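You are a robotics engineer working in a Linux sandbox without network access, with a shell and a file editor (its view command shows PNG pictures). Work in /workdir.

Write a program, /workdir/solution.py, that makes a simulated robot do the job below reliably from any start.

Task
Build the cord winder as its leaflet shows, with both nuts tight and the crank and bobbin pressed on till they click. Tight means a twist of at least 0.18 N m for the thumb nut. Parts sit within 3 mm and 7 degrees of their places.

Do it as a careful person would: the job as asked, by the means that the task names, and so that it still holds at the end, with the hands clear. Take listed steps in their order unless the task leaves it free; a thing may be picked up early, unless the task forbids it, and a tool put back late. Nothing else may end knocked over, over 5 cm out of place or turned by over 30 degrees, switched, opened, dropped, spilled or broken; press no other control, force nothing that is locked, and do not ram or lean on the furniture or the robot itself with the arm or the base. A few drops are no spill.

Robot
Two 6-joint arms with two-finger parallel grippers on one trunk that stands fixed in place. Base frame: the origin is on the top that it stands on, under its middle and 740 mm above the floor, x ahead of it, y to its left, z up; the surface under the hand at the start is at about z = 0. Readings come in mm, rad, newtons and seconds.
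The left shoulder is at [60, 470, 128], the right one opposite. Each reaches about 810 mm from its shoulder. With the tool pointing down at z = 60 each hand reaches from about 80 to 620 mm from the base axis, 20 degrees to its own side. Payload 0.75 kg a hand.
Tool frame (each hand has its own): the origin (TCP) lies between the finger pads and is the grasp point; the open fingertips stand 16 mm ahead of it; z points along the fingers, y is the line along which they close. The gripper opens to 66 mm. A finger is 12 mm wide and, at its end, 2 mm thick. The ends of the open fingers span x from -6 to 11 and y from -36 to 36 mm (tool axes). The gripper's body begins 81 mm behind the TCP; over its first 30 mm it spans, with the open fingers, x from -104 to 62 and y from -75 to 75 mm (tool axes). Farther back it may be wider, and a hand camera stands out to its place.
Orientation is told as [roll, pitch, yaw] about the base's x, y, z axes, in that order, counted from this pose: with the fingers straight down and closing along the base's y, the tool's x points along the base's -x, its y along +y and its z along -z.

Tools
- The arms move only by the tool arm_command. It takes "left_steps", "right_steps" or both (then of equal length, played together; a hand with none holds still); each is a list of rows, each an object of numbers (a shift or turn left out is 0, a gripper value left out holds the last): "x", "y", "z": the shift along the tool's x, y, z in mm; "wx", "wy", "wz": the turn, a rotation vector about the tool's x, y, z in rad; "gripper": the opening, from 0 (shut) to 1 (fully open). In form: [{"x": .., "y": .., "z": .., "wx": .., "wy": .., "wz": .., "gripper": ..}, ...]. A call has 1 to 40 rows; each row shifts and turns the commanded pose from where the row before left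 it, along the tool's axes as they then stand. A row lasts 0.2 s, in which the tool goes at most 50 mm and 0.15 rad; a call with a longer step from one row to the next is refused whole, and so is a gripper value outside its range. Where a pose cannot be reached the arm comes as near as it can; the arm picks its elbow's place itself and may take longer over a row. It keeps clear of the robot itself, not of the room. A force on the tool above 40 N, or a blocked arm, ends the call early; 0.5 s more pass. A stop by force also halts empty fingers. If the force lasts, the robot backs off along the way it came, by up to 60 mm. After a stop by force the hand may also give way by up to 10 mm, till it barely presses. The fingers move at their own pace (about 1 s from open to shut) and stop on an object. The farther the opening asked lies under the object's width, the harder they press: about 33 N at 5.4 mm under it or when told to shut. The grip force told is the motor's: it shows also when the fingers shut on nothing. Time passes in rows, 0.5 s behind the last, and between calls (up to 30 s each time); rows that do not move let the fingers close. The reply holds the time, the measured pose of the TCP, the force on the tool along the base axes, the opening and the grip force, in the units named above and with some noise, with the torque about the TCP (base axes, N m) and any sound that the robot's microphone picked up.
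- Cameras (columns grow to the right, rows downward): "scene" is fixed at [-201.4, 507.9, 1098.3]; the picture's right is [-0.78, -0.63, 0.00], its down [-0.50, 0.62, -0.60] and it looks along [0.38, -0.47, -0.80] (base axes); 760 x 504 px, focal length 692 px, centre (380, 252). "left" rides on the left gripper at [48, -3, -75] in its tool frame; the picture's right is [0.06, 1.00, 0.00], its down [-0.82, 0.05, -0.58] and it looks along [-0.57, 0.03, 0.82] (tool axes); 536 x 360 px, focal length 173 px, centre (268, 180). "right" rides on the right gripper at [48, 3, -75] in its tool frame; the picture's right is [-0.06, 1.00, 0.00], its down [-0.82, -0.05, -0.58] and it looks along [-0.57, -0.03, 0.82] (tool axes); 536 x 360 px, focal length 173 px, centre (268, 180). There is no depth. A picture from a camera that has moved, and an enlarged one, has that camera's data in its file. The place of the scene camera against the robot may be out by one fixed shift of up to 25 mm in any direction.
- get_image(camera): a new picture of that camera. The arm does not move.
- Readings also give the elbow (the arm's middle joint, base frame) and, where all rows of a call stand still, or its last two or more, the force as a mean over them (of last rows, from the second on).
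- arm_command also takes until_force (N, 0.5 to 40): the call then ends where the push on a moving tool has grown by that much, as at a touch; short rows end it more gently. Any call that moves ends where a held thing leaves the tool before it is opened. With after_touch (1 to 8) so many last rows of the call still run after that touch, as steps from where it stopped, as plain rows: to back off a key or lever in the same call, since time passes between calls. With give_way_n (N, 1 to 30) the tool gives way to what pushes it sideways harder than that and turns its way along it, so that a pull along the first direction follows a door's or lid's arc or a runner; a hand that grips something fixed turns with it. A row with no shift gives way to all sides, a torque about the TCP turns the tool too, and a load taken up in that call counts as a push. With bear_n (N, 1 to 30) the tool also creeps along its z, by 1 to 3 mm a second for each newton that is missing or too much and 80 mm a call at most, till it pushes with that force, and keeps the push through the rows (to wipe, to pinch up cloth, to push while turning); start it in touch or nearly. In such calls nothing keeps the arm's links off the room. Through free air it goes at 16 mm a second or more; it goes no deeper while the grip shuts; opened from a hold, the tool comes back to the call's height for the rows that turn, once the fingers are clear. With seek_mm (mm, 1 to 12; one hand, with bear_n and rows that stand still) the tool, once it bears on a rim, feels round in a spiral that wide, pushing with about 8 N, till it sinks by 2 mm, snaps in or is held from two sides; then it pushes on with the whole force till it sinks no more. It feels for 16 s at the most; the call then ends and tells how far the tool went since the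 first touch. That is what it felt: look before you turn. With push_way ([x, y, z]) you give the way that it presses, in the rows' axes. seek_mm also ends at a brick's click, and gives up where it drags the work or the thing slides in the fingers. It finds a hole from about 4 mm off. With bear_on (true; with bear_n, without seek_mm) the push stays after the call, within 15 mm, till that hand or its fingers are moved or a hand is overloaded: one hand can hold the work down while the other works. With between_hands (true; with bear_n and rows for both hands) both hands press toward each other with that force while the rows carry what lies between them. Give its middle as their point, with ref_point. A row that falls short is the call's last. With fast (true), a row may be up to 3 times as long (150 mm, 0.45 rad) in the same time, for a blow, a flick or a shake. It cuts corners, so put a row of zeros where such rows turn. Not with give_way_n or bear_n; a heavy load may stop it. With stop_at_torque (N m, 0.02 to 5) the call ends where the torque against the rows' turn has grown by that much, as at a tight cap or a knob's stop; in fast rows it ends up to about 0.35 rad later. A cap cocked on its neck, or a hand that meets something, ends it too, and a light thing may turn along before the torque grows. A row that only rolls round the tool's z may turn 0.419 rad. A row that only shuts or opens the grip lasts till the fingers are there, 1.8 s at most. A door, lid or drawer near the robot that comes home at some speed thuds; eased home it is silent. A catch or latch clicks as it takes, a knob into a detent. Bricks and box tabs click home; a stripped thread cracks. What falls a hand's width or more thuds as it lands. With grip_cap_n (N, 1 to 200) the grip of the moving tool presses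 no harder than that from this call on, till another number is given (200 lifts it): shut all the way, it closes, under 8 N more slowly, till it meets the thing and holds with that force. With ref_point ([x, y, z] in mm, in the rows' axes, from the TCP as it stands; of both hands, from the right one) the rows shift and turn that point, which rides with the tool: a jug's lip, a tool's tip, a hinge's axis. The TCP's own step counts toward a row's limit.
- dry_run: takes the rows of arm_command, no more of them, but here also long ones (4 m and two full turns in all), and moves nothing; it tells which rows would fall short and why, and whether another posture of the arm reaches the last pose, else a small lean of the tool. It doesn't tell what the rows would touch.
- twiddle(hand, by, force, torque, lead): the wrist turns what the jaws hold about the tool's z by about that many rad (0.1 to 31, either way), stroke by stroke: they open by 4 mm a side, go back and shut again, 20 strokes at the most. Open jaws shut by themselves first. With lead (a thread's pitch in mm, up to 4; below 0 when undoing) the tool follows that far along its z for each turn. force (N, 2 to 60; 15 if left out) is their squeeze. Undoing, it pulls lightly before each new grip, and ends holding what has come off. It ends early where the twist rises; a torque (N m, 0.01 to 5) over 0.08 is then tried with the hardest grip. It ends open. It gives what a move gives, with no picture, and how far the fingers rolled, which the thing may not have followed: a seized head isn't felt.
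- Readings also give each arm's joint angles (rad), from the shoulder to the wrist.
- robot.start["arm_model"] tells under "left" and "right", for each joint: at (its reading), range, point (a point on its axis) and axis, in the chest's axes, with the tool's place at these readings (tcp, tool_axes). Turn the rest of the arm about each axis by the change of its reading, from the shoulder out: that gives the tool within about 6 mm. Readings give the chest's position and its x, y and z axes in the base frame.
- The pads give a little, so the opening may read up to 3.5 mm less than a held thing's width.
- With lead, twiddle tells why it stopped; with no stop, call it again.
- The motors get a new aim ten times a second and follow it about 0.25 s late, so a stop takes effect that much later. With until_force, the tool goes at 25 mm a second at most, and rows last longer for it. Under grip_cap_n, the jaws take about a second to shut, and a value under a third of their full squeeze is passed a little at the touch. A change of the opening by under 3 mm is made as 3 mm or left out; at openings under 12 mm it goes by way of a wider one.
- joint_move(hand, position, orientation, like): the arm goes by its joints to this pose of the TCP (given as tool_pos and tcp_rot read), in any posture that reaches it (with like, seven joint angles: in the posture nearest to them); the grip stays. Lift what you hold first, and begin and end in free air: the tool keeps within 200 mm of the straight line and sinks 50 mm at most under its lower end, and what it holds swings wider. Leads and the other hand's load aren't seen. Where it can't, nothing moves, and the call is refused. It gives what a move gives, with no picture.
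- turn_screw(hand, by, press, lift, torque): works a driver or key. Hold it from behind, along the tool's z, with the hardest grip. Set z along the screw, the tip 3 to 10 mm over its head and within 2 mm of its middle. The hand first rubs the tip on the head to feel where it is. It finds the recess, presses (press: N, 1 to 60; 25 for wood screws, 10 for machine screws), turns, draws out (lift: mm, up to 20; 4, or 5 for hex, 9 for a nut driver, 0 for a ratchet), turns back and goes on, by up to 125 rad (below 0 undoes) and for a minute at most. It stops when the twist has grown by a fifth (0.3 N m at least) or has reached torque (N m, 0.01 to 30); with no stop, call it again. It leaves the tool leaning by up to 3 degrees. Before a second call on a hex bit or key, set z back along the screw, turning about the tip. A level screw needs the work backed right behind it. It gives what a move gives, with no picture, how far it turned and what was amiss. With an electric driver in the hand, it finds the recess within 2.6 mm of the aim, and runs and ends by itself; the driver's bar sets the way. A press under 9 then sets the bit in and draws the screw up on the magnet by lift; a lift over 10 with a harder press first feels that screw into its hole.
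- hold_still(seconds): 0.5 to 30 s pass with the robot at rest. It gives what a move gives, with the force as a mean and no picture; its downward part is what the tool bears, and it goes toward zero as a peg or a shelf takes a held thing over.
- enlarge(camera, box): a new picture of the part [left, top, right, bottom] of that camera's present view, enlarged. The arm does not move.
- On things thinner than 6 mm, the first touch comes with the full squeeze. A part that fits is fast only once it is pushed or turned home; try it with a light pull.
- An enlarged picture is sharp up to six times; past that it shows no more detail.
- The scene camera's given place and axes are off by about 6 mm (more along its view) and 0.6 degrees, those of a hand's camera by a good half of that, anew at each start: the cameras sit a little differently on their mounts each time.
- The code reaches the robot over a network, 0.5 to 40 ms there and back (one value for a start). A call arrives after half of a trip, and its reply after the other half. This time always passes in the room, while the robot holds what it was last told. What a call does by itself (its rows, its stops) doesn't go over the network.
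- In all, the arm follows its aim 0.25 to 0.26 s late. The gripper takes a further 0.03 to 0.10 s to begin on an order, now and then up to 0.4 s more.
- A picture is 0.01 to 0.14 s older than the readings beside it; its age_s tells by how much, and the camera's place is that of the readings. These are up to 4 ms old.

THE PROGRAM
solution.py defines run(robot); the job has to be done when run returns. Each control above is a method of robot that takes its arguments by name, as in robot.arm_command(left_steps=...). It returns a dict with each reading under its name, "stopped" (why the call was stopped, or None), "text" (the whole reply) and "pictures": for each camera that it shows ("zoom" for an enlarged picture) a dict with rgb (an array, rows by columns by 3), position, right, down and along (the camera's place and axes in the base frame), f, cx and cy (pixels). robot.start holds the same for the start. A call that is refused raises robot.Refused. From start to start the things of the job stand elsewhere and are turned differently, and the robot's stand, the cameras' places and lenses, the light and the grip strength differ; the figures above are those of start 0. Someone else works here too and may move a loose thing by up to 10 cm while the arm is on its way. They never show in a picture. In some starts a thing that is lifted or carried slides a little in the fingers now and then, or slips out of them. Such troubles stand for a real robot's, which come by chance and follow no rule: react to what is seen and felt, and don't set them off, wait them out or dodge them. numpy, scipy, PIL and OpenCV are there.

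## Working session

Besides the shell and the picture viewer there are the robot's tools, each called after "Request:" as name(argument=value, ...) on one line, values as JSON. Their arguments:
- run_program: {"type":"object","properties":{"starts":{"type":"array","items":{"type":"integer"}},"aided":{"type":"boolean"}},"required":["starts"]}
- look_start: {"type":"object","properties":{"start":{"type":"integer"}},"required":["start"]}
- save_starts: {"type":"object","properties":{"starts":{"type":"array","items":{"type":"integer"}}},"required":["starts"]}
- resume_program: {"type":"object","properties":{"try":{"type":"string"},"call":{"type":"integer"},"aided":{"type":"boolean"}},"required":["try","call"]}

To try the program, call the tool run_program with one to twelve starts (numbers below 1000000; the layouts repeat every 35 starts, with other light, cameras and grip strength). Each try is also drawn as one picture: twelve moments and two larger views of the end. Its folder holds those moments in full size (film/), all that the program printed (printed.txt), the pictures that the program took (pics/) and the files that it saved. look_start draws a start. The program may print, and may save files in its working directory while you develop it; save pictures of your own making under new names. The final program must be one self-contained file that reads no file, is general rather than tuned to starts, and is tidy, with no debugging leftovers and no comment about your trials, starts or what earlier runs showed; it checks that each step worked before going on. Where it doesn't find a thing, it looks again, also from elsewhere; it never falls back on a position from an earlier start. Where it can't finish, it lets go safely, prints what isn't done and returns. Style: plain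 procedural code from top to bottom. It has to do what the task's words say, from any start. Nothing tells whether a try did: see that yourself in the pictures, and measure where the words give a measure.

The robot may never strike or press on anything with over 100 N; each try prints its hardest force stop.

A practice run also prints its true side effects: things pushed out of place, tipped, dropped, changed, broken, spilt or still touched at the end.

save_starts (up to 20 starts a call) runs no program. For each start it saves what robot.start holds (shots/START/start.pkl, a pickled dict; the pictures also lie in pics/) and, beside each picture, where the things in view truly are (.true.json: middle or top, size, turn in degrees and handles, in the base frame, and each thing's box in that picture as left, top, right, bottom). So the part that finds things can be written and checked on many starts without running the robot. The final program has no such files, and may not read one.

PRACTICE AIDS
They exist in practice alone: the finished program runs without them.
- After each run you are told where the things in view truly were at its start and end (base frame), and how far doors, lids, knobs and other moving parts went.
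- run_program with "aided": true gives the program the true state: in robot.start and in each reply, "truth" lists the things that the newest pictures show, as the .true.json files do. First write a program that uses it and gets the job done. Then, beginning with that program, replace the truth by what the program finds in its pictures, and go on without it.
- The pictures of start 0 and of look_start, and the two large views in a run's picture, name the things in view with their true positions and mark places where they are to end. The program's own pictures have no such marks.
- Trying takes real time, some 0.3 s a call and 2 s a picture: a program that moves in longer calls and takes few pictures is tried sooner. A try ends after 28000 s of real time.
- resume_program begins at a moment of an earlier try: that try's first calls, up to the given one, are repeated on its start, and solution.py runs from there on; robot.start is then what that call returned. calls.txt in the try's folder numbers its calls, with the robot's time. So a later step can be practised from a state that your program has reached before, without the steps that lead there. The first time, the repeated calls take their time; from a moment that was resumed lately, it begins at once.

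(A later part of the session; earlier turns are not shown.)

```bash
cd /workdir && cat src/55_finding.py src/60_planning.py
```

```text
# ---------------------------------------------------------------- finding the parts

def assembled(job):
    """The parts that are on the board already, as (solids, pose) things."""
    return [thing(part, job['board']) for part in job['built']]


def support_under(job, point):
    return BOARD_TOP if (abs(moved(inv(job['board']), point)[:2]) < (140, 62)).all() else 0.0


def resting_poses(kind):
    """The ways in which a part can rest on a level top, with its middle over the origin."""
    points = corners(kind['solids'])
    for roll in [0] + kind['rolls']:
        for yaw in np.arange(24 if roll % 180 or kind['period'] > PI else 1) * PI / 12:
            frame = pose(rz=yaw) @ pose(rx=np.radians(roll))
            centre = moved(frame, (points.min(0) + points.max(0)) / 2)
            yield pose(-centre[0], -centre[1], -moved(frame, points)[:, 2].min()) @ frame


def coloured(job, tile, name):
    """The pixels that have a part's colours and don't belong to what is built."""
    if 'taken' not in tile:
        tile['taken'] = tinted(tile)['hidden'] | (grown(stencil(tile, assembled(job)), int(tile['f'] / 120)) > 0)
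    if name not in tile:
        mask = np.max([painted(tile, paint) for paint in KINDS[name]['paints']], axis=0) * ~tile['taken']
        tile[name] = cv2.morphologyEx(mask, cv2.MORPH_OPEN, np.ones((2, 2), np.uint8))
    return tile[name]


def expected(tile, kind, frame):
    """The pixels that would have a part's colours if it lay there. A bush's flank is bright only when it faces up."""
    return stencil(tile, [(kind['solids'], frame)], kind['paints'] + ['flank'] * int(tilt(frame) > 0.5)) * ~tile['taken']


def centroid(mask):
    sums = cv2.moments(mask, True)
    return np.array([sums['m10'], sums['m01']]) / max(sums['m00'], 1) + 0.5


def laid_on(job, tile, kind, blob):
    """The resting poses of a part that cover a blob best, shifted onto it."""
    results, spot = [], centroid(blob)
    for frame in resting_poses(kind):
        if not flat(frame) and max(overlap * flat(tried) for overlap, tried in results) > 0.85:
            break
        height = moved(frame, corners(kind['solids']))[:, 2].max() / 2
        floor = support_under(job, on_level(tile, spot, BOARD_TOP + height)[0])
        aim = on_level(tile, spot, floor + height)[0]
        frame = pose(aim[0], aim[1], floor) @ frame
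        for _ in range(5):
            shape = expected(tile, kind, frame)
            shift = aim - on_level(tile, centroid(shape), aim[2])[0]
            if not shape.any() or norm(shift) < 1:
                break
            frame = pose(*shift) @ frame
        results.append((np.count_nonzero(shape & blob) / max(np.count_nonzero(shape | blob), 1), frame))
        if len(results) == 1 and not 0.25 < np.count_nonzero(blob) / max(np.count_nonzero(shape), 1) < 2.8:
            break
    results.sort(key=lambda result: -result[0] - 0.2 * (flat(result[1]) and kind['period'] <= PI))
    return [frame for overlap, frame in results[:4] if overlap > max(0.3, results[0][0] - 0.15)]


def agreement(job, name, frame, tiles):
    """How well the colours of all the pictures that show a place agree with a part's lying there."""
    both = either = 0.0
    for tile in tiles:
        spot, distance = pixels(tile, frame[:3, 3]), norm(frame[:3, 3] - tile['camera'][:3, 3])
        if (abs(spot - (WIDTH / 2, HEIGHT / 2)) < (WIDTH, HEIGHT)).all() and distance < 480:
            mask, shape = coloured(job, tile, name), expected(tile, KINDS[name], frame)
            near = mask * grown(shape, int(6 * tile['f'] / distance))
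            both, either = both + np.count_nonzero(shape & near), either + np.count_nonzero(shape | near)
    return both / (either + 40)


def share_shown(name, frame, tiles):
    """How much of a part at this pose lies within one or another of the nearby pictures."""
    points = moved(frame, corners(KINDS[name]['solids']))
    return np.max([(abs(pixels(tile, points) - (WIDTH / 2, HEIGHT / 2)) < (WIDTH / 2, HEIGHT / 2)).all(1)
                   & (norm(points - tile['camera'][:3, 3], axis=1) < 480) for tile in tiles], axis=0).mean()


def fit_part(kind, guess, tiles, screens, spread, reach, about=None):
    """A part's pose from its edges, and how well they bear it out."""
    reaches = [reach / 1.8 ** k for k in range(6) if reach / 1.8 ** k > 0.9] + [0.6]
    frame, support, _ = fit(kind['solids'], guess, tiles, screens, spread, reaches, 0.6, about)
    return frame, support.sum() / (len(support) + 15)


def fit_eye(frame, tiles):
    """The cord guide's pose, turned about its axis to where the edges bear out its eye best."""
    fits = [fit(EYE, frame @ pose(rz=yaw), tiles, [], (0.3, 0.3, 0.3, 0.008, 0.008, 0.1), (1.2, 0.6, 0.4), 0.3)
            for yaw in np.arange(-7, 8) * PI / 15]
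    best = max(fits, key=lambda result: result[1].sum() / (len(result[1]) + 60))[0]
    return frame @ pose(rz=heading(inv(frame) @ best))


def fit_resting(job, name, guesses, tiles, reach, turns):
    """The best fit of a loose part from some guesses, each with some turns about its axis.

    A fit counts less if it floats above or sinks below its guess, or if the part is not upright. Only a nut
    counts more upside down, since its collar then adds edges that a fit would not find by chance.
    """
    kind, fits = KINDS[name], []
    for guess in guesses:
        screens = assembled(job) + [(BOARD, job['board'])] * int(support_under(job, guess[:3, 3]) == 0)
        centre = middle(dict(kind=name, pose=guess))
        if flat(guess):
            leeway, bias = 0.012, (0.1 if name == 'nut' else -0.08) * (tilt(guess) > 1)
        else:
            leeway, bias = 0.1, -0.1 * (name != 'crank')
        for k in range(turns if 0 < kind['period'] <= PI else 1):
            turned = guess @ pose(rz=k * kind['period'] / turns)
            frame, support = fit_part(kind, turned, tiles, screens, (5, 5, 1.5, leeway, leeway, 0.15), reach, pose(*centre))
            drift = max(0, abs(middle(dict(kind=name, pose=frame))[2] - centre[2]) - 3.5) * (name != 'cover')
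            fits.append((frame, support + bias - 0.04 * drift))
        if max(support for _, support in fits) > 0.78:
            break
    return max(fits, key=lambda result: result[1])


def confirmed(job, name, guesses, view, tiles):
    """The sighting of a part, if the edges in one view and the colours in all pictures bear out one of some guesses."""
    frame, support = fit_resting(job, name, guesses, view, 4, 3)
    colours = 0.9 if name == 'cover' else agreement(job, name, frame, tiles) * share_shown(name, frame, tiles)
    return [dict(kind=name, pose=frame, score=support + colours, support=support)] * int(support > 0.45 and colours > 0.25)


def spot_cover(job, views):
    """The sighting of the cover, if there is one: by its tint, then by its long edges, and last by its holes and ends."""
    tint, _ = top_view([tile for view in views for tile in view], glassy, 16)
    rough, contrast = rectangle(tint, 218, 40, 15, np.radians(np.arange(0, 180, 2)))
    if contrast < 0.1:
        return []
    tiles = min(views, key=lambda view: norm(view[0]['tool'][:3, 3] - rough[:3, 3]))
    kind, eye, fits = KINDS['cover'], tiles[0]['camera'][:3, 3], []
    for height, roll in (12, 0), (0, 0), (9, 0.45), (9, -0.45), (25, 0), (45, 0), (15, 0.9), (15, -0.9), (30, 0.45), (30, -0.45):
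        guess = pose(*((eye - rough[:3, 3])[:2] * (height - 13) / (eye[2] - 16))) @ rough @ pose(z=height, rx=roll)
        strips = [fit(kind['solids'][:1], guess @ pose(y=y), tiles, [], (0.1, 8, 2, 0.05, 0.02, 0.1), (8, 4, 2, 1), 2.0)
                  for y in (0, -8, 8)]
        strip = max(strips, key=lambda result: result[1].sum())[0]
        fits += [fit_part(kind, strip @ pose(x, rz=yaw), tiles, [], (6, 3, 3, 0.05, 0.02, 0.05), 6)
                 for x in range(-50, 51, 10) for yaw in (0, PI)]
        frame, support = max(fits, key=lambda result: result[1])
        if support > 0.68:
            break
    return confirmed(job, 'cover', [frame if tilt(frame) > 0.1 else raised(level(frame), frame[2, 3])], tiles, tiles)


def spot_parts(job, name, views):
    """Sightings of parts of one kind in some views, the surest first."""
    if name == 'cover':
        return spot_cover(job, views)
    tiles = [tile for view in views for tile in view]
    found, blobs = [], []
    for view in views:
        for tile in view:
            mask = coloured(job, tile, name)
            count, labels, stats, spots = cv2.connectedComponentsWithStats(grown(mask, max(1, int(tile['f'] / 200))))
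            for index in range(1, count):
                point = on_level(tile, spots[index], 15)[0]
                distance = norm(point - tile['camera'][:3, 3])
                if 100 < stats[index, 4] * (distance / tile['f']) ** 2 < 9000 and distance < 440 and point[0] > 0:
                    blobs.append((distance, point, view, tile, mask * (labels == index)))
    for _, point, view, tile, blob in sorted(blobs, key=lambda entry: entry[0]):
        if not any(part['score'] > 1.35 and clearance(point[None], [thing(part)])[0] < 15 for part in found):
            guesses = laid_on(job, tile, KINDS[name], blob)
            if guesses and agreement(job, name, guesses[0], tiles) > 0.2:
                found += confirmed(job, name, guesses, view, tiles)
    return distinct(found)


def distinct(parts):
    """The surest of all sightings that claim the same place."""
    kept = []
    for part in sorted(parts, key=lambda part: -part['score']):
        if all(clearance(middle(a)[None], [thing(b)])[0] > 9 for other in kept for a, b in ((part, other), (other, part))):
            kept.append(part)
    return kept


def likely(job, sightings):
    """The surest sightings: of each kind, as many as are still to be built in.

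    Those count less that lie where a close look has found no such part.
    """
    wanted, parts = [step['kind'] for step in STEPS[len(job['built']):]], []
    for part in sorted(distinct(sightings), key=lambda part: 0.3 * sum(
            kind == part['kind'] and norm(spot - middle(part)) < 30 for kind, spot in job['misses']) - part['score']):
        if part['kind'] in wanted and charted(job['room'], middle(part))[0] > -5:
            wanted.remove(part['kind'])
            parts.append(part)
    return parts


def take_stock(job, views):
    """Finds the loose parts in a survey, and charts everything else that stands on the table."""
    tiles = refresh(job, views)
    wanted = [step['kind'] for step in STEPS[len(job['built']):]]
    parts = distinct([part for name in dict.fromkeys(wanted) for part in spot_parts(job, name, views)])
    known = [(BOARD, job['board'])] + assembled(job) + [thing(part) for part in parts if part['kind'] != 'cover']
    for tile in tiles:
        tile['other'] = clutter(tile) & (grown(stencil(tile, known), 9) == 0)
    other, _ = top_view(tiles, lambda tile: tile['other'], 3)
    # Leaflets, walls and the robot are wide, and have less colour than the flat things that lie about.
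    dull, count = top_view(tiles, lambda tile: tile['other'] & (tile['strength'] < 0.5), 0)
    _, labels, stats, _ = cv2.connectedComponentsWithStats(grown(np.uint8((dull > 0.3) | (count < 0.02)), 1))
    wide = np.uint8((stats[labels, 2:4].min(2) * CELL > 60) & (labels > 0))
    tall = grown(1 - grown(1 - grown(wide, 14), 23), 8) > 0
    chart_room(job, tall)
    job['clutter'] = GRID[cv2.morphologyEx(np.uint8(other > 0.45), cv2.MORPH_OPEN, np.ones((2, 2), np.uint8)) > 0]
    job['loose'] = likely(job, parts)


# ---------------------------------------------------------------- choosing how to take a part

PAD_X = 2.0
SPARE = 15.0
TIP_CORNERS = np.array([(x, 0, FINGER_TIP) for x in (-5, 9)], float)
SLAB_TOP = np.array([(x, y, BOARD_TOP - 4) for x in np.linspace(-140, 140, 41) for y in np.linspace(-62, 62, 19)])
# These are screwed or pressed on, for which the hand has to point straight down.
FASTENED = ('nut', 'bobbin', 'crank')


def obstacles(job, part):
    """Points on all the low things that a hand has to stay clear of, but for this part."""
    things = [(BOARD[1:], job['board'])] + assembled(job) + [thing(other) for other in job['loose'] if other is not part]
    litter = job['clutter'][charted(job['room'], job['clutter']) > 0]
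    if part is not None:
        litter = litter[clearance(np.c_[litter, np.full(len(litter), middle(part)[2])], [thing(part)]) > 9]
    points = np.vstack([moved(job['board'], SLAB_TOP), np.c_[litter, np.full(len(litter), 14.0)]]
                       + [moved(frame, corners(solids)) for solids, frame in things])
    return points[np.unique((points / 4).round(), axis=0, return_index=True)[1]]


def hindrance(job, arm, tool, width, points, care=1.0):
    """How bad a pose is for taking hold or letting go: 0 where there is plenty of room, infinite out of reach.

    care tells how much the room round the fingers matters.
    """
    above = raised(tool, 25)
    q = reachable(arm, tool) if stretch(arm, above) < 580 and elbow_room(arm, above) > 17 else None
    if q is None:
        return np.inf
    near = points[norm(points - moved(tool, (0, 0, -80)), axis=1) < 200]
    fingers = clearance(near, fingers_at(tool, width + SPARE)).min(initial=99)
    palm = clearance(near, [(PALM, tool)]).min(initial=99)
    joints = np.minimum(q - arm['range'][:, 0], arm['range'][:, 1] - q).min()
    shortfalls = np.array([care * (9 - fingers) / 3.5, (15 - palm) / 6, (20 - headroom(job, arm, tool)) / 14,
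                           (stretch(arm, above) - 540) / 25, (0.45 - joints) / 0.14, (abs(q[3]) - 0.5) / 0.6])
    return (np.maximum(shortfalls, 0) ** 2).sum()


def standing(part):
    return tilt(part['pose']) < 0.5 or part['kind'] == 'cover'


def holds(part):
    """Where a part can be held: the width, the point in the part's frame, the fingertips' reach past it, and the hand's yaws and leans."""
    name, frame = part['kind'], part['pose']
    kind, all_round, steep = KINDS[name], np.arange(24) * PI / 12, (0, 0.3, 0.45, 0.6, 0.75, 0.87)
    if standing(part):
        return [(kind['width'], (0, 0, kind['hold']), kind['bite'], (0, PI) if kind['period'] > PI else all_round, (0, 0.2, 0.35, 0.5))]
    width, x, z = kind['lying']
    if tilt(frame) > PI - 0.15:
        return [(width, (x, 0, tallness(name) - z if name in REVERSIBLE else z), 6, all_round, steep)]
    along = np.arctan2(frame[1, 2], frame[0, 2]) + np.array([0, PI])
    by_its_ends = (tallness(name), (0, 0, tallness(name) / 2), 6, along + PI / 2, steep[:3])
    return [(width, (x, 0, z), 6, along, steep)] + [by_its_ends] * (kind['period'] == 0)


def grasps(job, part):
    """The ways to take a part: the tool's lean about the closing line, the width of the grip and the tool's pose."""
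    frame, upright = part['pose'], standing(part)
    shape = moved(frame, corners(KINDS[part['kind']]['solids']))
    slope = (frame if tilt(frame) > 0.08 else level(frame))[:3, :3] if upright else np.eye(3)
    floor = 0.8 if upright else max(0.8, shape[:, 2].min() + 1)
    for width, spot, bite, yaws, leans in holds(part):
        tips = np.vstack([TIP_CORNERS + (0, side * width / 2, 0) for side in (1, -1)])
        for lean in sorted({side * lean for lean in leans for side in (1, -1)}):
            for yaw in yaws:
                tool = pose(rz=yaw) @ DOWN @ pose(ry=lean) @ pose(x=-PAD_X * (part['kind'] != 'nut'), z=bite - FINGER_TIP)
                tool = raised(tool, upright * max(0, -bite - 0.5 - moved(tool, tips)[:, 2].min()))
                tool = placed(slope, moved(frame, spot)) @ tool
                tool = raised(tool, max(0, floor - moved(tool, tips)[:, 2].min()))
                if upright or flat(frame) or clearance(shape, fingers_at(tool, width + 4)).min() > 0:
                    yield lean, width, tool


def meshing(job, name):
    """The turn on the board at which a gear's teeth fall between those of the gear before it."""
    before = job['built'][-1]
    own, other = KINDS[name]['period'], KINDS[before['kind']]['period']
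    return PI + own / 2 - heading(before['pose']) * own / other


def seats(job, step):
    """All the poses on the board in which a part counts as rightly placed."""
    period = KINDS[step['kind']]['period']
    if step['kind'] in ('medium', 'small'):
        yaws = meshing(job, step['kind']) + np.arange(0, 2 * PI - 0.01, period)
    else:
        yaws = np.arange(0, 2 * PI - 0.01, period if step['keyed'] else PI / 12)
    return [step['seat'] @ pose(rz=yaw) for yaw in yaws]


def best_seat(job, arm, step, held, width, points):
    """The cost and pose of the seat that suits a part as it is held."""
    options = []
    for seat in seats(job, step):
        tool = job['board'] @ seat @ inv(held)
        over = raised(tool, step['entry'] - seat[2, 3] + 8)
        options.append((hindrance(job, arm, tool, width, points) + max(0, stretch(arm, over) - 555) / 8
                        + (np.inf if stretch(arm, over) > 580 else 0), seat))
    return min(options, key=lambda option: option[0])


def free_spots(job, arm, step, radius, points):
    """Bare places on the table with their costs, least where the arm that can reach the part's seat takes it easily."""
    seat = raised(job['board'] @ step['seat'], 60) @ DOWN
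    taker = min(job['arms'].values(), key=lambda other: stretch(other, seat))
    spots = GRID[::6, ::6].reshape(-1, 2)
    own, reach = (norm(spots - other['shoulder'][:2], axis=1) for other in (arm, taker))
    free, room = cKDTree(points[:, :2]).query(spots)[0] - radius, charted(job['room'], spots)
    costs = (np.clip((35 - free) / 12, 0, 9) ** 2 + np.clip((135 - room) / 30, 0, 9) ** 2
             + np.clip(abs(reach - 400) / 20 - 6, 0, 5) + np.clip(abs(own - 400) / 50 - 2, 0, 9))
    usable = np.flatnonzero((free > 14) & (room > 70) & (own < 650) & (spots[:, 0] > 90))
    return [(costs[index], spots[index]) for index in usable[np.argsort(costs[usable])][:40]]


def righting(job, part, points):
    """The cost of taking up a lying part with the hand leaning toward its top, so that it can be stood up."""
    return min([hindrance(job, arm, tool, width, points) for lean, width, tool in grasps(job, part)
                if abs(lean) == 0.6 and tool[:3, 2] @ part['pose'][:3, 2] < -0.2 for arm in job['arms'].values()], default=50)


def best_spot(job, arm, step, part, held, width, points, limit):
    """The cost and tool pose for setting a part down: upright if that can be, else on its side."""
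    kind = KINDS[step['kind']]
    upright = np.arctan2(held[0, 2], -held[2, 2]) if abs(held[1, 2]) < 0.7 else PI / 2
    shape = moved(held, corners(kind['solids']))
    sideways = 6 if tilt(part['pose']) > 2.4 else 13 + 30 * part.get('moves', 0)
    best = limit, None
    for extra, left in (0, 0), (1, kind['teeter']), (sideways, PI / 2):
        lean = upright - np.sign(upright) * left
        if extra > best[0] or abs(lean) > 0.88 or left > 0 and abs(upright) < 0.6:
            continue
        body = moved(DOWN @ pose(ry=lean), shape)
        centre = (body.min(0) + body.max(0)) / 2
        height = max(0.3 - body[:, 2].min(), 0.5 - moved(DOWN @ pose(ry=lean), TIP_CORNERS)[:, 2].min())
        for cost, spot in free_spots(job, arm, step, norm(body[:, :2] - centre[:2], axis=1).max(), points):
            for yaw in np.arange(12) * PI / 6:
                tool = pose(*spot, height, rz=yaw) @ pose(-centre[0], -centre[1]) @ DOWN @ pose(ry=lean)
                total = extra + cost + 2 * abs(lean)
                if total < best[0]:
                    total += hindrance(job, arm, tool, width, points)
                if total < best[0] and left > 1:
                    total += righting(job, dict(part, pose=tool @ held), points)
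                if total < best[0]:
                    best = total, tool
    return best


def failures(job, arm, tool):
    """How often a grip like this one has come to nothing."""
    return sum(hand == arm['hand'] and norm(gap(tool, other) / (30, 30, 30, 0.6, 0.6, 0.6)) < 1 for hand, other in job['failed'])


def plan(job, part, step):
    """The cost of taking a part, with the arm and the tool's pose for it and whether it can go straight to its seat."""
    points, upright = obstacles(job, part), standing(part)
    care, aversion = (1, 6) if upright else (2, 2)
    picks = [(hindrance(job, arm, tool, width, points, care) + aversion * abs(lean) + 10 * failures(job, arm, tool), arm, lean, width, tool)
             for lean, width, tool in grasps(job, part) for arm in job['arms'].values()]
    best, tried = (200, None), set()
    for cost, arm, lean, width, tool in sorted(picks, key=lambda pick: pick[0]):
        if cost >= best[0]:
            break
        held = inv(tool) @ part['pose']
        way = arm['hand'], lean, width, np.sign(held[0, 2].round(1)) * (not upright)
        if upright and (step['keyed'] or way not in tried) and (lean == 0 or step['kind'] not in FASTENED):
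            total = cost + best_seat(job, arm, step, held, width, points)[0]
            if total < best[0]:
                best = total, (arm, tool, True)
        detour = 5 + 6 * part.get('moves', 0) * upright + 100 * (step['kind'] == 'cover')
        if way not in tried and cost + detour < best[0]:
            total, down = best_spot(job, arm, step, part, held, width, points, best[0] - cost - detour)
            if down is not None:
                best = cost + detour + total, (arm, tool, False)
        tried.add(way)
    return best
```

```bash
cd /workdir && cat src/70_handling.py src/80_building.py
```

```text
# ---------------------------------------------------------------- taking and setting down

def close_ups(arm, name, frame, margin):
    """Pictures that show a part at this pose as large as can be; the long cover takes three."""
    points = corners(KINDS[name]['solids'])
    sections = [np.clip(points, (x - 45, -99, -99), (x + 45, 99, 99)) for x in ((-66, 0, 66) if name == 'cover' else (5,))]
    return snap(arm, [box_around(arm, moved(frame, section), margin) for section in sections])


def look_around(job):
    """Surveys the table anew."""
    take_stock(job, survey(job))


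def choose(job, step):
    """The loose part that suits a step best, and the plan for taking it."""
    for _ in range(2):
        options = [(*plan(job, part, step), part) for part in job['loose'] if part['kind'] == step['kind']]
        options = [option for option in options if option[1] is not None]
        if options:
            _, way, part = min(options, key=lambda option: option[0] + 30 * max(0, 1.3 - option[2]['score']))
            return part, way
        look_around(job)
    raise RuntimeError('no %s is found where a hand can get at it' % step['name'])


def find_again(job, arm, part):
    """Looks at a loose part from above and brings the stock up to date. Returns the part if it lies as expected."""
    name, tiles = part['kind'], close_ups(arm, part['kind'], part['pose'], 14)
    found = spot_parts(job, name, [tiles]) + confirmed(job, name, [part['pose']], tiles, tiles)
    if not any(seen['support'] > 0.55 for seen in found):
        job['misses'].append((name, middle(part)))
        found = spot_parts(job, name, [snap(arm, WIDE)])
    found = [seen for seen in found if seen['support'] > 0.55 and seen['score'] > 1.1]
    for seen in found:
        if name in REVERSIBLE and seen['pose'][:3, 2] @ part['pose'][:3, 2] < -0.5:
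            seen['pose'] = end_for_end(seen)
    job['loose'] = likely(job, [other for other in job['loose'] if other is not part] + found)
    for seen in job['loose']:
        if any(seen is other for other in found) and norm(middle(seen) - middle(part)) < 45:
            seen['moves'] = part.get('moves', 0)
            axes = [0, 2] if KINDS[name]['period'] > PI else [2]
            if norm(middle(seen) - middle(part)) < 9 and (seen['pose'][:3, axes] * part['pose'][:3, axes]).sum(0).min() > 0.97:
                return seen
    return None


def like_grasp(job, part, tool):
    """The width and the tool's pose of the grasp that is most like a planned one."""
    _, width, tool = min(grasps(job, part), key=lambda grasp: norm(grasp[2][:3, :3] - tool[:3, :3]))
    return width, tool


def rise(job, arm):
    """Lifts the tool straight up till it and its load are clear of the work."""
    tool = tool_pose(arm)
    for height in tool[2, 3] + 25, job['top'] + hang(arm, tool) + 12:
        goal = lifted(arm, tool, height)
        if goal is not None and goal[2, 3] > tool_pose(arm)[2, 3] + 4:
            slide(arm, goal)


def sink(arm, goal):
    """Lowers the tool to a pose in short steps. Returns whether it got there with nothing in the way."""
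    for height in np.arange(0, max(tool_pose(arm)[2, 3] - goal[2, 3] - 5, 1), 15)[::-1]:
        slide(arm, lifted(arm, goal, goal[2, 3] + height))
        if tool_pose(arm)[2, 3] > goal[2, 3] + height + 9:
            return False
    return True


def holding(arm):
    return arm['load'] is not None and abs(arm['opening'] - arm['load']['opening']) < 4


def sight_load(arm, spread=(2, 0.4, 2, 0.01, 0.06, 0.02)):
    """Measures how the part sits in the fingers."""
    load = arm['load']
    if not holding(arm):
        raise RuntimeError('the %s has slipped from the fingers' % load['kind'])
    tiles = close_ups(arm, load['kind'], tool_pose(arm) @ load['pose'], 8)
    tool = tiles[0]['tool']
    pivot = tool @ pose(PAD_X, 0, 10)
    for reach, swings in (2.5, [0]), (7, [0]), (7, np.arange(-1.5, 1.6, 0.15)):
        frame, support = max((fit_part(KINDS[load['kind']], pivot @ pose(ry=swing) @ inv(pivot) @ tool @ load['pose'], tiles, [],
                                       np.array(spread) * reach / 2.5, reach, pivot) for swing in swings),
                             key=lambda result: result[1])
        if support > 0.55:
            load['pose'] = inv(tool) @ (fit_eye(frame, tiles) if load['kind'] == 'guide' else frame)
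            return
    raise RuntimeError('the %s does not sit in the fingers as it should' % load['kind'])


def grip(job, arm, part, tool):
    """Goes down round a part that lies under the hand, and shuts the fingers on it."""
    width, tool = like_grasp(job, part, tool)
    set_fingers(arm, width + SPARE)
    slide(arm, raised(tool, 9), calm=True)
    tiles = close_ups(arm, part['kind'], part['pose'], 8)
    frame, support = fit_resting(job, part['kind'], [part['pose']], tiles, 3, 1)
    if support < 0.45:
        frame, support = max((frame, support), fit_resting(job, part['kind'], [part['pose']], tiles, 7, 3), key=lambda result: result[1])
    if support < 0.33:
        raise RuntimeError('the %s is not between the fingers' % part['kind'])
    part['pose'] = frame
    _, tool = like_grasp(job, part, tool)
    poise(arm, tool, 5, 1.2, TIP_CORNERS)
    dip(arm, tool[2, 3], 3)
    held = inv(tool_pose(arm)) @ part['pose']
    set_fingers(arm, 0)
    if not width - 6 < arm['opening'] < width + 3:
        raise RuntimeError('the fingers have missed the %s' % part['kind'])
    job['loose'] = [other for other in job['loose'] if other is not part]
    arm['load'] = dict(part, pose=pose(y=(inv(tool) @ part['pose'] - held)[1, 3]) @ held, opening=arm['opening'], lay=part)


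def take(job, step):
    """Picks up a part for a step. Returns the arm, and whether the part can go straight to its seat."""
    for _ in range(6):
        part, (arm, tool, direct) = choose(job, step)
        take_turn(job, arm['hand'])
        travel(job, arm, lifted(arm, tool, job['top'] + 26), FULL_OPENING)
        part = find_again(job, arm, part)
        if part is not None:
            job['failed'].append((arm['hand'], tool))
            grip(job, arm, part, tool)
            job['failed'].pop()
            rise(job, arm)
            sight_load(arm, (2, 0.6, 2, 0.02, 0.06, 0.05))
            return arm, direct
    raise RuntimeError('the %s is not where it was seen' % step['name'])


def let_go(job, arm):
    """Opens the fingers just clear of the part, and lifts them away."""
    relax(arm)
    set_fingers(arm, arm['opening'] + SPARE)
    arm['load'] = None
    rise(job, arm)


def set_down(job, arm, step):
    """Puts the held part on a bare place of the table, from where it is easier to build in."""
    load = arm['load']
    _, tool = best_spot(job, arm, step, load['lay'], load['pose'], arm['opening'], obstacles(job, None), 500)
    if tool is None:
        raise RuntimeError('there is no room to set the %s down' % step['name'])
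    travel(job, arm, lifted(arm, tool, job['top'] + hang(arm, tool)))
    with suppress(RuntimeError):
        sight_load(arm)
    goal = raised(tool, hang(arm, tool) - tool[2, 3])
    if sink(arm, raised(goal, 8)):
        poise(arm, goal, 5, 3, TIP_CORNERS)
        dip(arm, goal[2, 3] - 1.5, 3)
    frame = tool_pose(arm) @ load['pose']
    if tilt(frame) < 0.9:
        frame = level(frame)
    let_go(job, arm)
    job['loose'].append(dict(kind=load['kind'], pose=frame, score=1.5, moves=load.get('moves', 0) + 1))


# ---------------------------------------------------------------- building

TIGHT, PITCH, THREAD = 0.18, 1.0, 6.0
# For the parts that are pressed on: the height of the top, and the opening of the fingers that press it.
PRESSED = dict(bobbin=(30, 23), crank=(13.6, 0))
OFFSETS = [(0, 0), (0, 0), (0, 0)] + [(0.9 * np.cos(a), 0.9 * np.sin(a)) for a in np.arange(6) * 2.1 + np.arange(6) // 3]


def sight_base(job, arm):
    """Measures the board's pose afresh from where the hand is. Returns whether it is found about where it was."""
    tiles = snap(arm, WIDE)
    screens = assembled(job) + ([thing(arm['load'], tiles[0]['tool'])] if arm['load'] else [])
    fits, frame = [], job['board']
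    for shifts in [(0, 0)], [(0, y) for y in range(-24, 25, 8)], [(x, 0) for x in range(-40, 41, 8)]:
        fits += [fit_board(tiles, frame @ pose(*shift), screens, (6, 3, 1.5, 0.8), (3, 3, 0.05, 0.0005, 0.0005, 0.03))
                 for shift in shifts]
        frame, slab, pins = max(fits, key=lambda result: result[1] + result[2] / 2)
        if slab > 0.78 and pins > 0.35 and norm(gap(frame, job['board'])[:3]) < 2:
            break
    if slab > 0.6:
        job['board'] = level(frame)
    return slab > 0.6


def seek_base(job, arm):
    """Looks for a board that is not where it was, from high above and from several sides."""
    for number, roll in enumerate((0, 1.5, -1.5, 2.6, -2.6)):
        goal = board_view(job, arm, roll, 2.4 * number, 280)
        if goal is not None:
            travel(job, arm, goal)
            both = sight_board(job, snap(arm, WIDE))
            if both:
                job['board'] = level(both[0][0])
                return
    raise RuntimeError('the base is not to be seen')


def sight_pin(job, arm, step):
    """Shifts the board's pose to a close-up of the step's pin, or of all that the cover goes onto."""
    if step['pin'] is None:
        marks = BOARD[1:] + [solid(moved(part['pose'], piece['points']), piece['paint'])
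                             for part in job['built'] for piece in KINDS[part['kind']]['solids']]
        tiles, screens = close_ups(arm, 'cover', raised(job['board'] @ step['seat'], -10), 12), []
        spread = (1.5, 1.5, 0.5, 0.002, 0.002, 0.004)
    else:
        x, y, radius, tip = step['pin']
        marks = [pin(x, y, radius, tip)] + rims(tip, radius - 0.75, x=x, y=y)
        tiles = snap(arm, [box_around(arm, moved(job['board'], [(x, y, tip)]), 0)])
        screens = [thing(arm['load'], tiles[0]['tool'])]
        screens += [(solids if tip < 80 else [piece for piece in solids if piece['paint'] != 'steel'], frame)
                    for solids, frame in assembled(job)]
        spread = (1.5, 1.5, 0.01, 0.0001, 0.0001, 0.0001)
    frame, support, _ = fit(marks, job['board'], tiles, screens, spread, (3, 1.6, 0.9, 0.5), 0.4)
    if support.sum() / (len(support) + 10) > 0.4:
        job['board'] = level(frame)


def tool_for(job, arm, seat, height):
    """The tool's pose that holds the load over its seat, with its foot at this height."""
    return job['board'] @ raised(seat, height - seat[2, 3]) @ inv(arm['load']['pose'])


def foot_height(arm, step):
    return moved(tool_pose(arm) @ arm['load']['pose'], step['bores'])[:, 2].max()


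def over_seat(job, arm, seat, back=0.0):
    """The pose that holds the load over its seat, clear of the work, or so far back from there; None if out of reach."""
    tool = tool_for(job, arm, seat, seat[2, 3])
    ahead = tool[:3, 0] * (1, 1, 0) / norm(tool[:2, 0])
    return lifted(arm, pose(*(-back * ahead)) @ tool, job['top'] + hang(arm, tool) + 9)


def peek_pose(job, arm, step, seat):
    """A pose near the seat from which the camera looks past the load at the pin, as straight down as can be."""
    best = np.inf, over_seat(job, arm, seat)
    for back in range(-20, 100, 10) if step['pin'] else ():
        tool = over_seat(job, arm, seat, back)
        if tool is not None and headroom(job, arm, tool) > 12:
            tip = moved(job['board'], (*step['pin'][:2], step['pin'][3]))
            view = dict(camera=tool @ arm['mount'], f=arm['f'], centre=np.array([WIDTH, HEIGHT]) / 2)
            ray = np.linspace(view['camera'][:3, 3], tip, 50)
            free = clearance(ray, [thing(arm['load'], tool)] + fingers_at(tool, arm['opening'])).min()
            if free > 6 and pixels(view, tip)[1] > 22 and norm((ray[0] - tip)[:2]) < best[0]:
                best = norm((ray[0] - tip)[:2]), tool
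    return best[1]


def enter(job, arm, step):
    """Carries the held part to its pin and gets its bore over the tip. Returns the seat that it is bound for."""
    for _ in range(3):
        cost, seat = best_seat(job, arm, step, arm['load']['pose'], arm['opening'], obstacles(job, None))
        if cost > 150:
            raise RuntimeError('the place of the %s is out of reach' % step['name'])
        travel(job, arm, peek_pose(job, arm, step, seat))
        if sight_base(job, arm):
            break
        seek_base(job, arm)
    for count, offset in enumerate(OFFSETS):
        if count:
            withdraw(arm, 12)
            slide(arm, over_seat(job, arm, seat))
            slide(arm, peek_pose(job, arm, step, seat), calm=True)
            sight_base(job, arm)
        sight_load(arm)
        sight_pin(job, arm, step)
        slide(arm, over_seat(job, arm, seat), calm=step['pin'] is None)
        slide(arm, tool_for(job, arm, seat, step['entry'] + 7))
        sight_load(arm)
        goal = pose(*offset) @ tool_for(job, arm, seat, step['entry'] - 1)
        poise(arm, goal, 5, 0.5, moved(arm['load']['pose'], step['bores']))
        dip(arm, tool_for(job, arm, seat, step['last'] - 6)[2, 3], 2.5)
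        if foot_height(arm, step) < step['last'] - 2.5:
            sight_load(arm)
            if foot_height(arm, step) < step['last'] - 2.5:
                return seat
    raise RuntimeError('the %s does not go onto its pin' % step['name'])


def lower(job, arm, step, seat):
    """Slides the held part down its pin to its seat, and rocks it where it catches."""
    catches = 0
    while foot_height(arm, step) > seat[2, 3] + 0.8:
        before = foot_height(arm, step)
        slide(arm, tool_for(job, arm, seat, max(before - 10, seat[2, 3] - 1.5 - 2.5 * catches)), pace=6)
        if foot_height(arm, step) > before - 1:
            catches += 1
            if foot_height(arm, step) < seat[2, 3] + 2.5 + 2 * (step['kind'] in PRESSED):
                break
            if catches > 3:
                raise RuntimeError('the %s catches on its way down' % step['name'])
            rock = np.eye(6)[5] * (0.12 if step['kind'] in ('medium', 'small') else 0) + 0.7 * SWAY
            drive(arm, swaying(arm['aim'], rock))


def swing_room(job, arm):
    """The two angles between which the wrist can roll with the hand clear of everything tall."""
    ends = []
    for way in -1, 1:
        q = arm['q'].copy()
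        while way * q[5] < 2.75 and headroom(job, arm, true_chain(arm, q + np.eye(6)[5] * 0.1 * way)[0]) > 5:
            q[5] += 0.1 * way
        ends.append(q[5])
    return ends


def regrip(job, arm, nut, angle):
    """Opens the fingers round a nut on its stud, rolls the wrist to an angle, and takes a new grip, true to its middle."""
    set_fingers(arm, KINDS['nut']['width'] + 9)
    roll(arm, angle - arm['q'][5])
    nut['pose'], support = fit_resting(job, 'nut', [nut['pose']], close_ups(arm, 'nut', nut['pose'], 10), 6, 1)
    if support < 0.5:
        raise RuntimeError('the nut is not between the fingers')
    tool = tool_pose(arm)
    x, y, z = moved(inv(tool), nut['pose'][:3, 3])
    if abs(x) > 2 or abs(y) > 2.5 or not 17.5 < z < 23.5:
        grip(job, arm, nut, tool)
    else:
        set_fingers(arm, 0)
    if not holding(arm):
        raise RuntimeError('the fingers have lost the nut')


def screw_on(job, arm, step):
    """Runs the held nut down its stud stroke by stroke, and tightens it in small steps while measuring the twist.

    Fingers that slip far round a tight nut roll off it, so they take a new grip after every few such steps.
    """
    first, last = swing_room(job, arm)
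    rest = min(foot_height(arm, step) - step['seat'][2, 3], THREAD)
    nut = dict(kind='nut', on_pin=True, pose=raised(level(tool_pose(arm) @ arm['load']['pose']), step['seat'][2, 3] + rest))
    turned, slipped, strained, twists = 0.0, 0.0, 0, []
    while turned < 70 and strained < 25:
        angle = 0.07 if strained else 1.05 if turned < (rest - 1.2) * 2 * PI / PITCH else 0.27
        if arm['q'][5] + angle > last + 0.2 or arm['reply']['stopped']:
            regrip(job, arm, nut, first)
            slipped = 0.0
        elif slipped > 0.2 or strained % 5 == 4:
            regrip(job, arm, nut, arm['q'][5] + (PI / 2 if arm['q'][5] < first + PI / 2 else -PI / 2))
            slipped = 0.0
        twists.append(roll(arm, angle))
        met = np.array(twists) - min(np.median(twists[:20]), 0.07)
        turned, slipped, strained = turned + angle, slipped + angle * (met[-1] > 0.2), (strained + 1) * (met[-1] > 0.09)
        twist = np.sort(met[-strained:])[-3:].mean()
        if strained >= 6 and twist > TIGHT + (0.09 if strained < 16 else 0.02):
            print('%s: tight at %.2f N m' % (step['name'], twist))
            return
    raise RuntimeError('the %s does not get tight' % step['name'])


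def press_on(job, arm, step, seat):
    """Presses the part that rests on its shaft home with the fingertips."""
    top, opening = PRESSED[step['kind']]
    held = arm['load']['pose']
    let_go(job, arm)
    for _ in range(3):
        if arm['clicks']:
            return
        goal = job['board'] @ seat @ inv(held)
        goal = pose(*moved(job['board'] @ seat, (0, 0, top + 2)), rz=heading(goal) + PI) @ DOWN @ pose(x=-PAD_X, z=-FINGER_TIP)
        slide(arm, raised(goal, 12), opening=opening)
        poise(arm, goal, 5, 1.2, TIP_CORNERS)
        dip(arm, goal[2, 3] - 3, 4)
        bear_down(arm, 32)
        rise(job, arm)
        set_fingers(arm, FULL_OPENING)
        sight_base(job, arm)
    if not arm['clicks']:
        job['upturned'] = step['kind'] in REVERSIBLE
        raise RuntimeError('the %s does not click' % step['name'])


def sight_on_pin(job, arm, step, seat, heights):
    """The pose on the board of a part that is seen on its pin, sought at some heights over its seat; or None."""
    kind, fits = KINDS[step['kind']], []
    tiles = close_ups(arm, step['kind'], job['board'] @ raised(seat, np.mean(heights)), 8 + max(heights))
    for height in heights:
        frame, support = fit_part(kind, job['board'] @ raised(seat, height), tiles, assembled(job), (1, 1, 2, 0.03, 0.03, 0.1), 3)
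        aside = (moved(inv(job['board']) @ frame, step['bores']) - moved(seat, step['bores']))[:, :2]
        if support > 0.48 and norm(aside, axis=1).max() < 2.5 and tilt(frame) < 0.1 and frame[2, 3] > seat[2, 3] - 3.5:
            fits.append((support, frame))
    if not fits:
        return None
    frame = max(fits, key=lambda result: result[0])[1]
    return inv(job['board']) @ (fit_eye(frame, tiles) if step['kind'] == 'guide' else frame)


def finish(job, arm, seat, step):
    """Brings a part that is held on its pin home, lets go, and checks from above that it sits in its place."""
    arm['load']['on_pin'] = True
    if step['kind'] == 'nut':
        screw_on(job, arm, step)
    else:
        lower(job, arm, step, seat)
    if step['kind'] in PRESSED:
        press_on(job, arm, step, seat)
    else:
        let_go(job, arm)
    frame = sight_on_pin(job, arm, step, seat, [0])
    if frame is None and sight_base(job, arm):
        frame = sight_on_pin(job, arm, step, seat, [0])
    if (frame is None or frame[2, 3] > seat[2, 3] + 2.8
            or step['keyed'] and abs(wrapped(heading(frame) - heading(seat), KINDS[step['kind']]['period'])) > 0.1):
        raise RuntimeError('the %s does not sit in its place' % step['name'])
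    job['built'].append(dict(kind=step['kind'], pose=pose(*seat[:3, 3], rz=heading(frame))))
    job['top'] = max(job['top'], moved(seat, corners(KINDS[step['kind']]['solids']))[:, 2].max())
```

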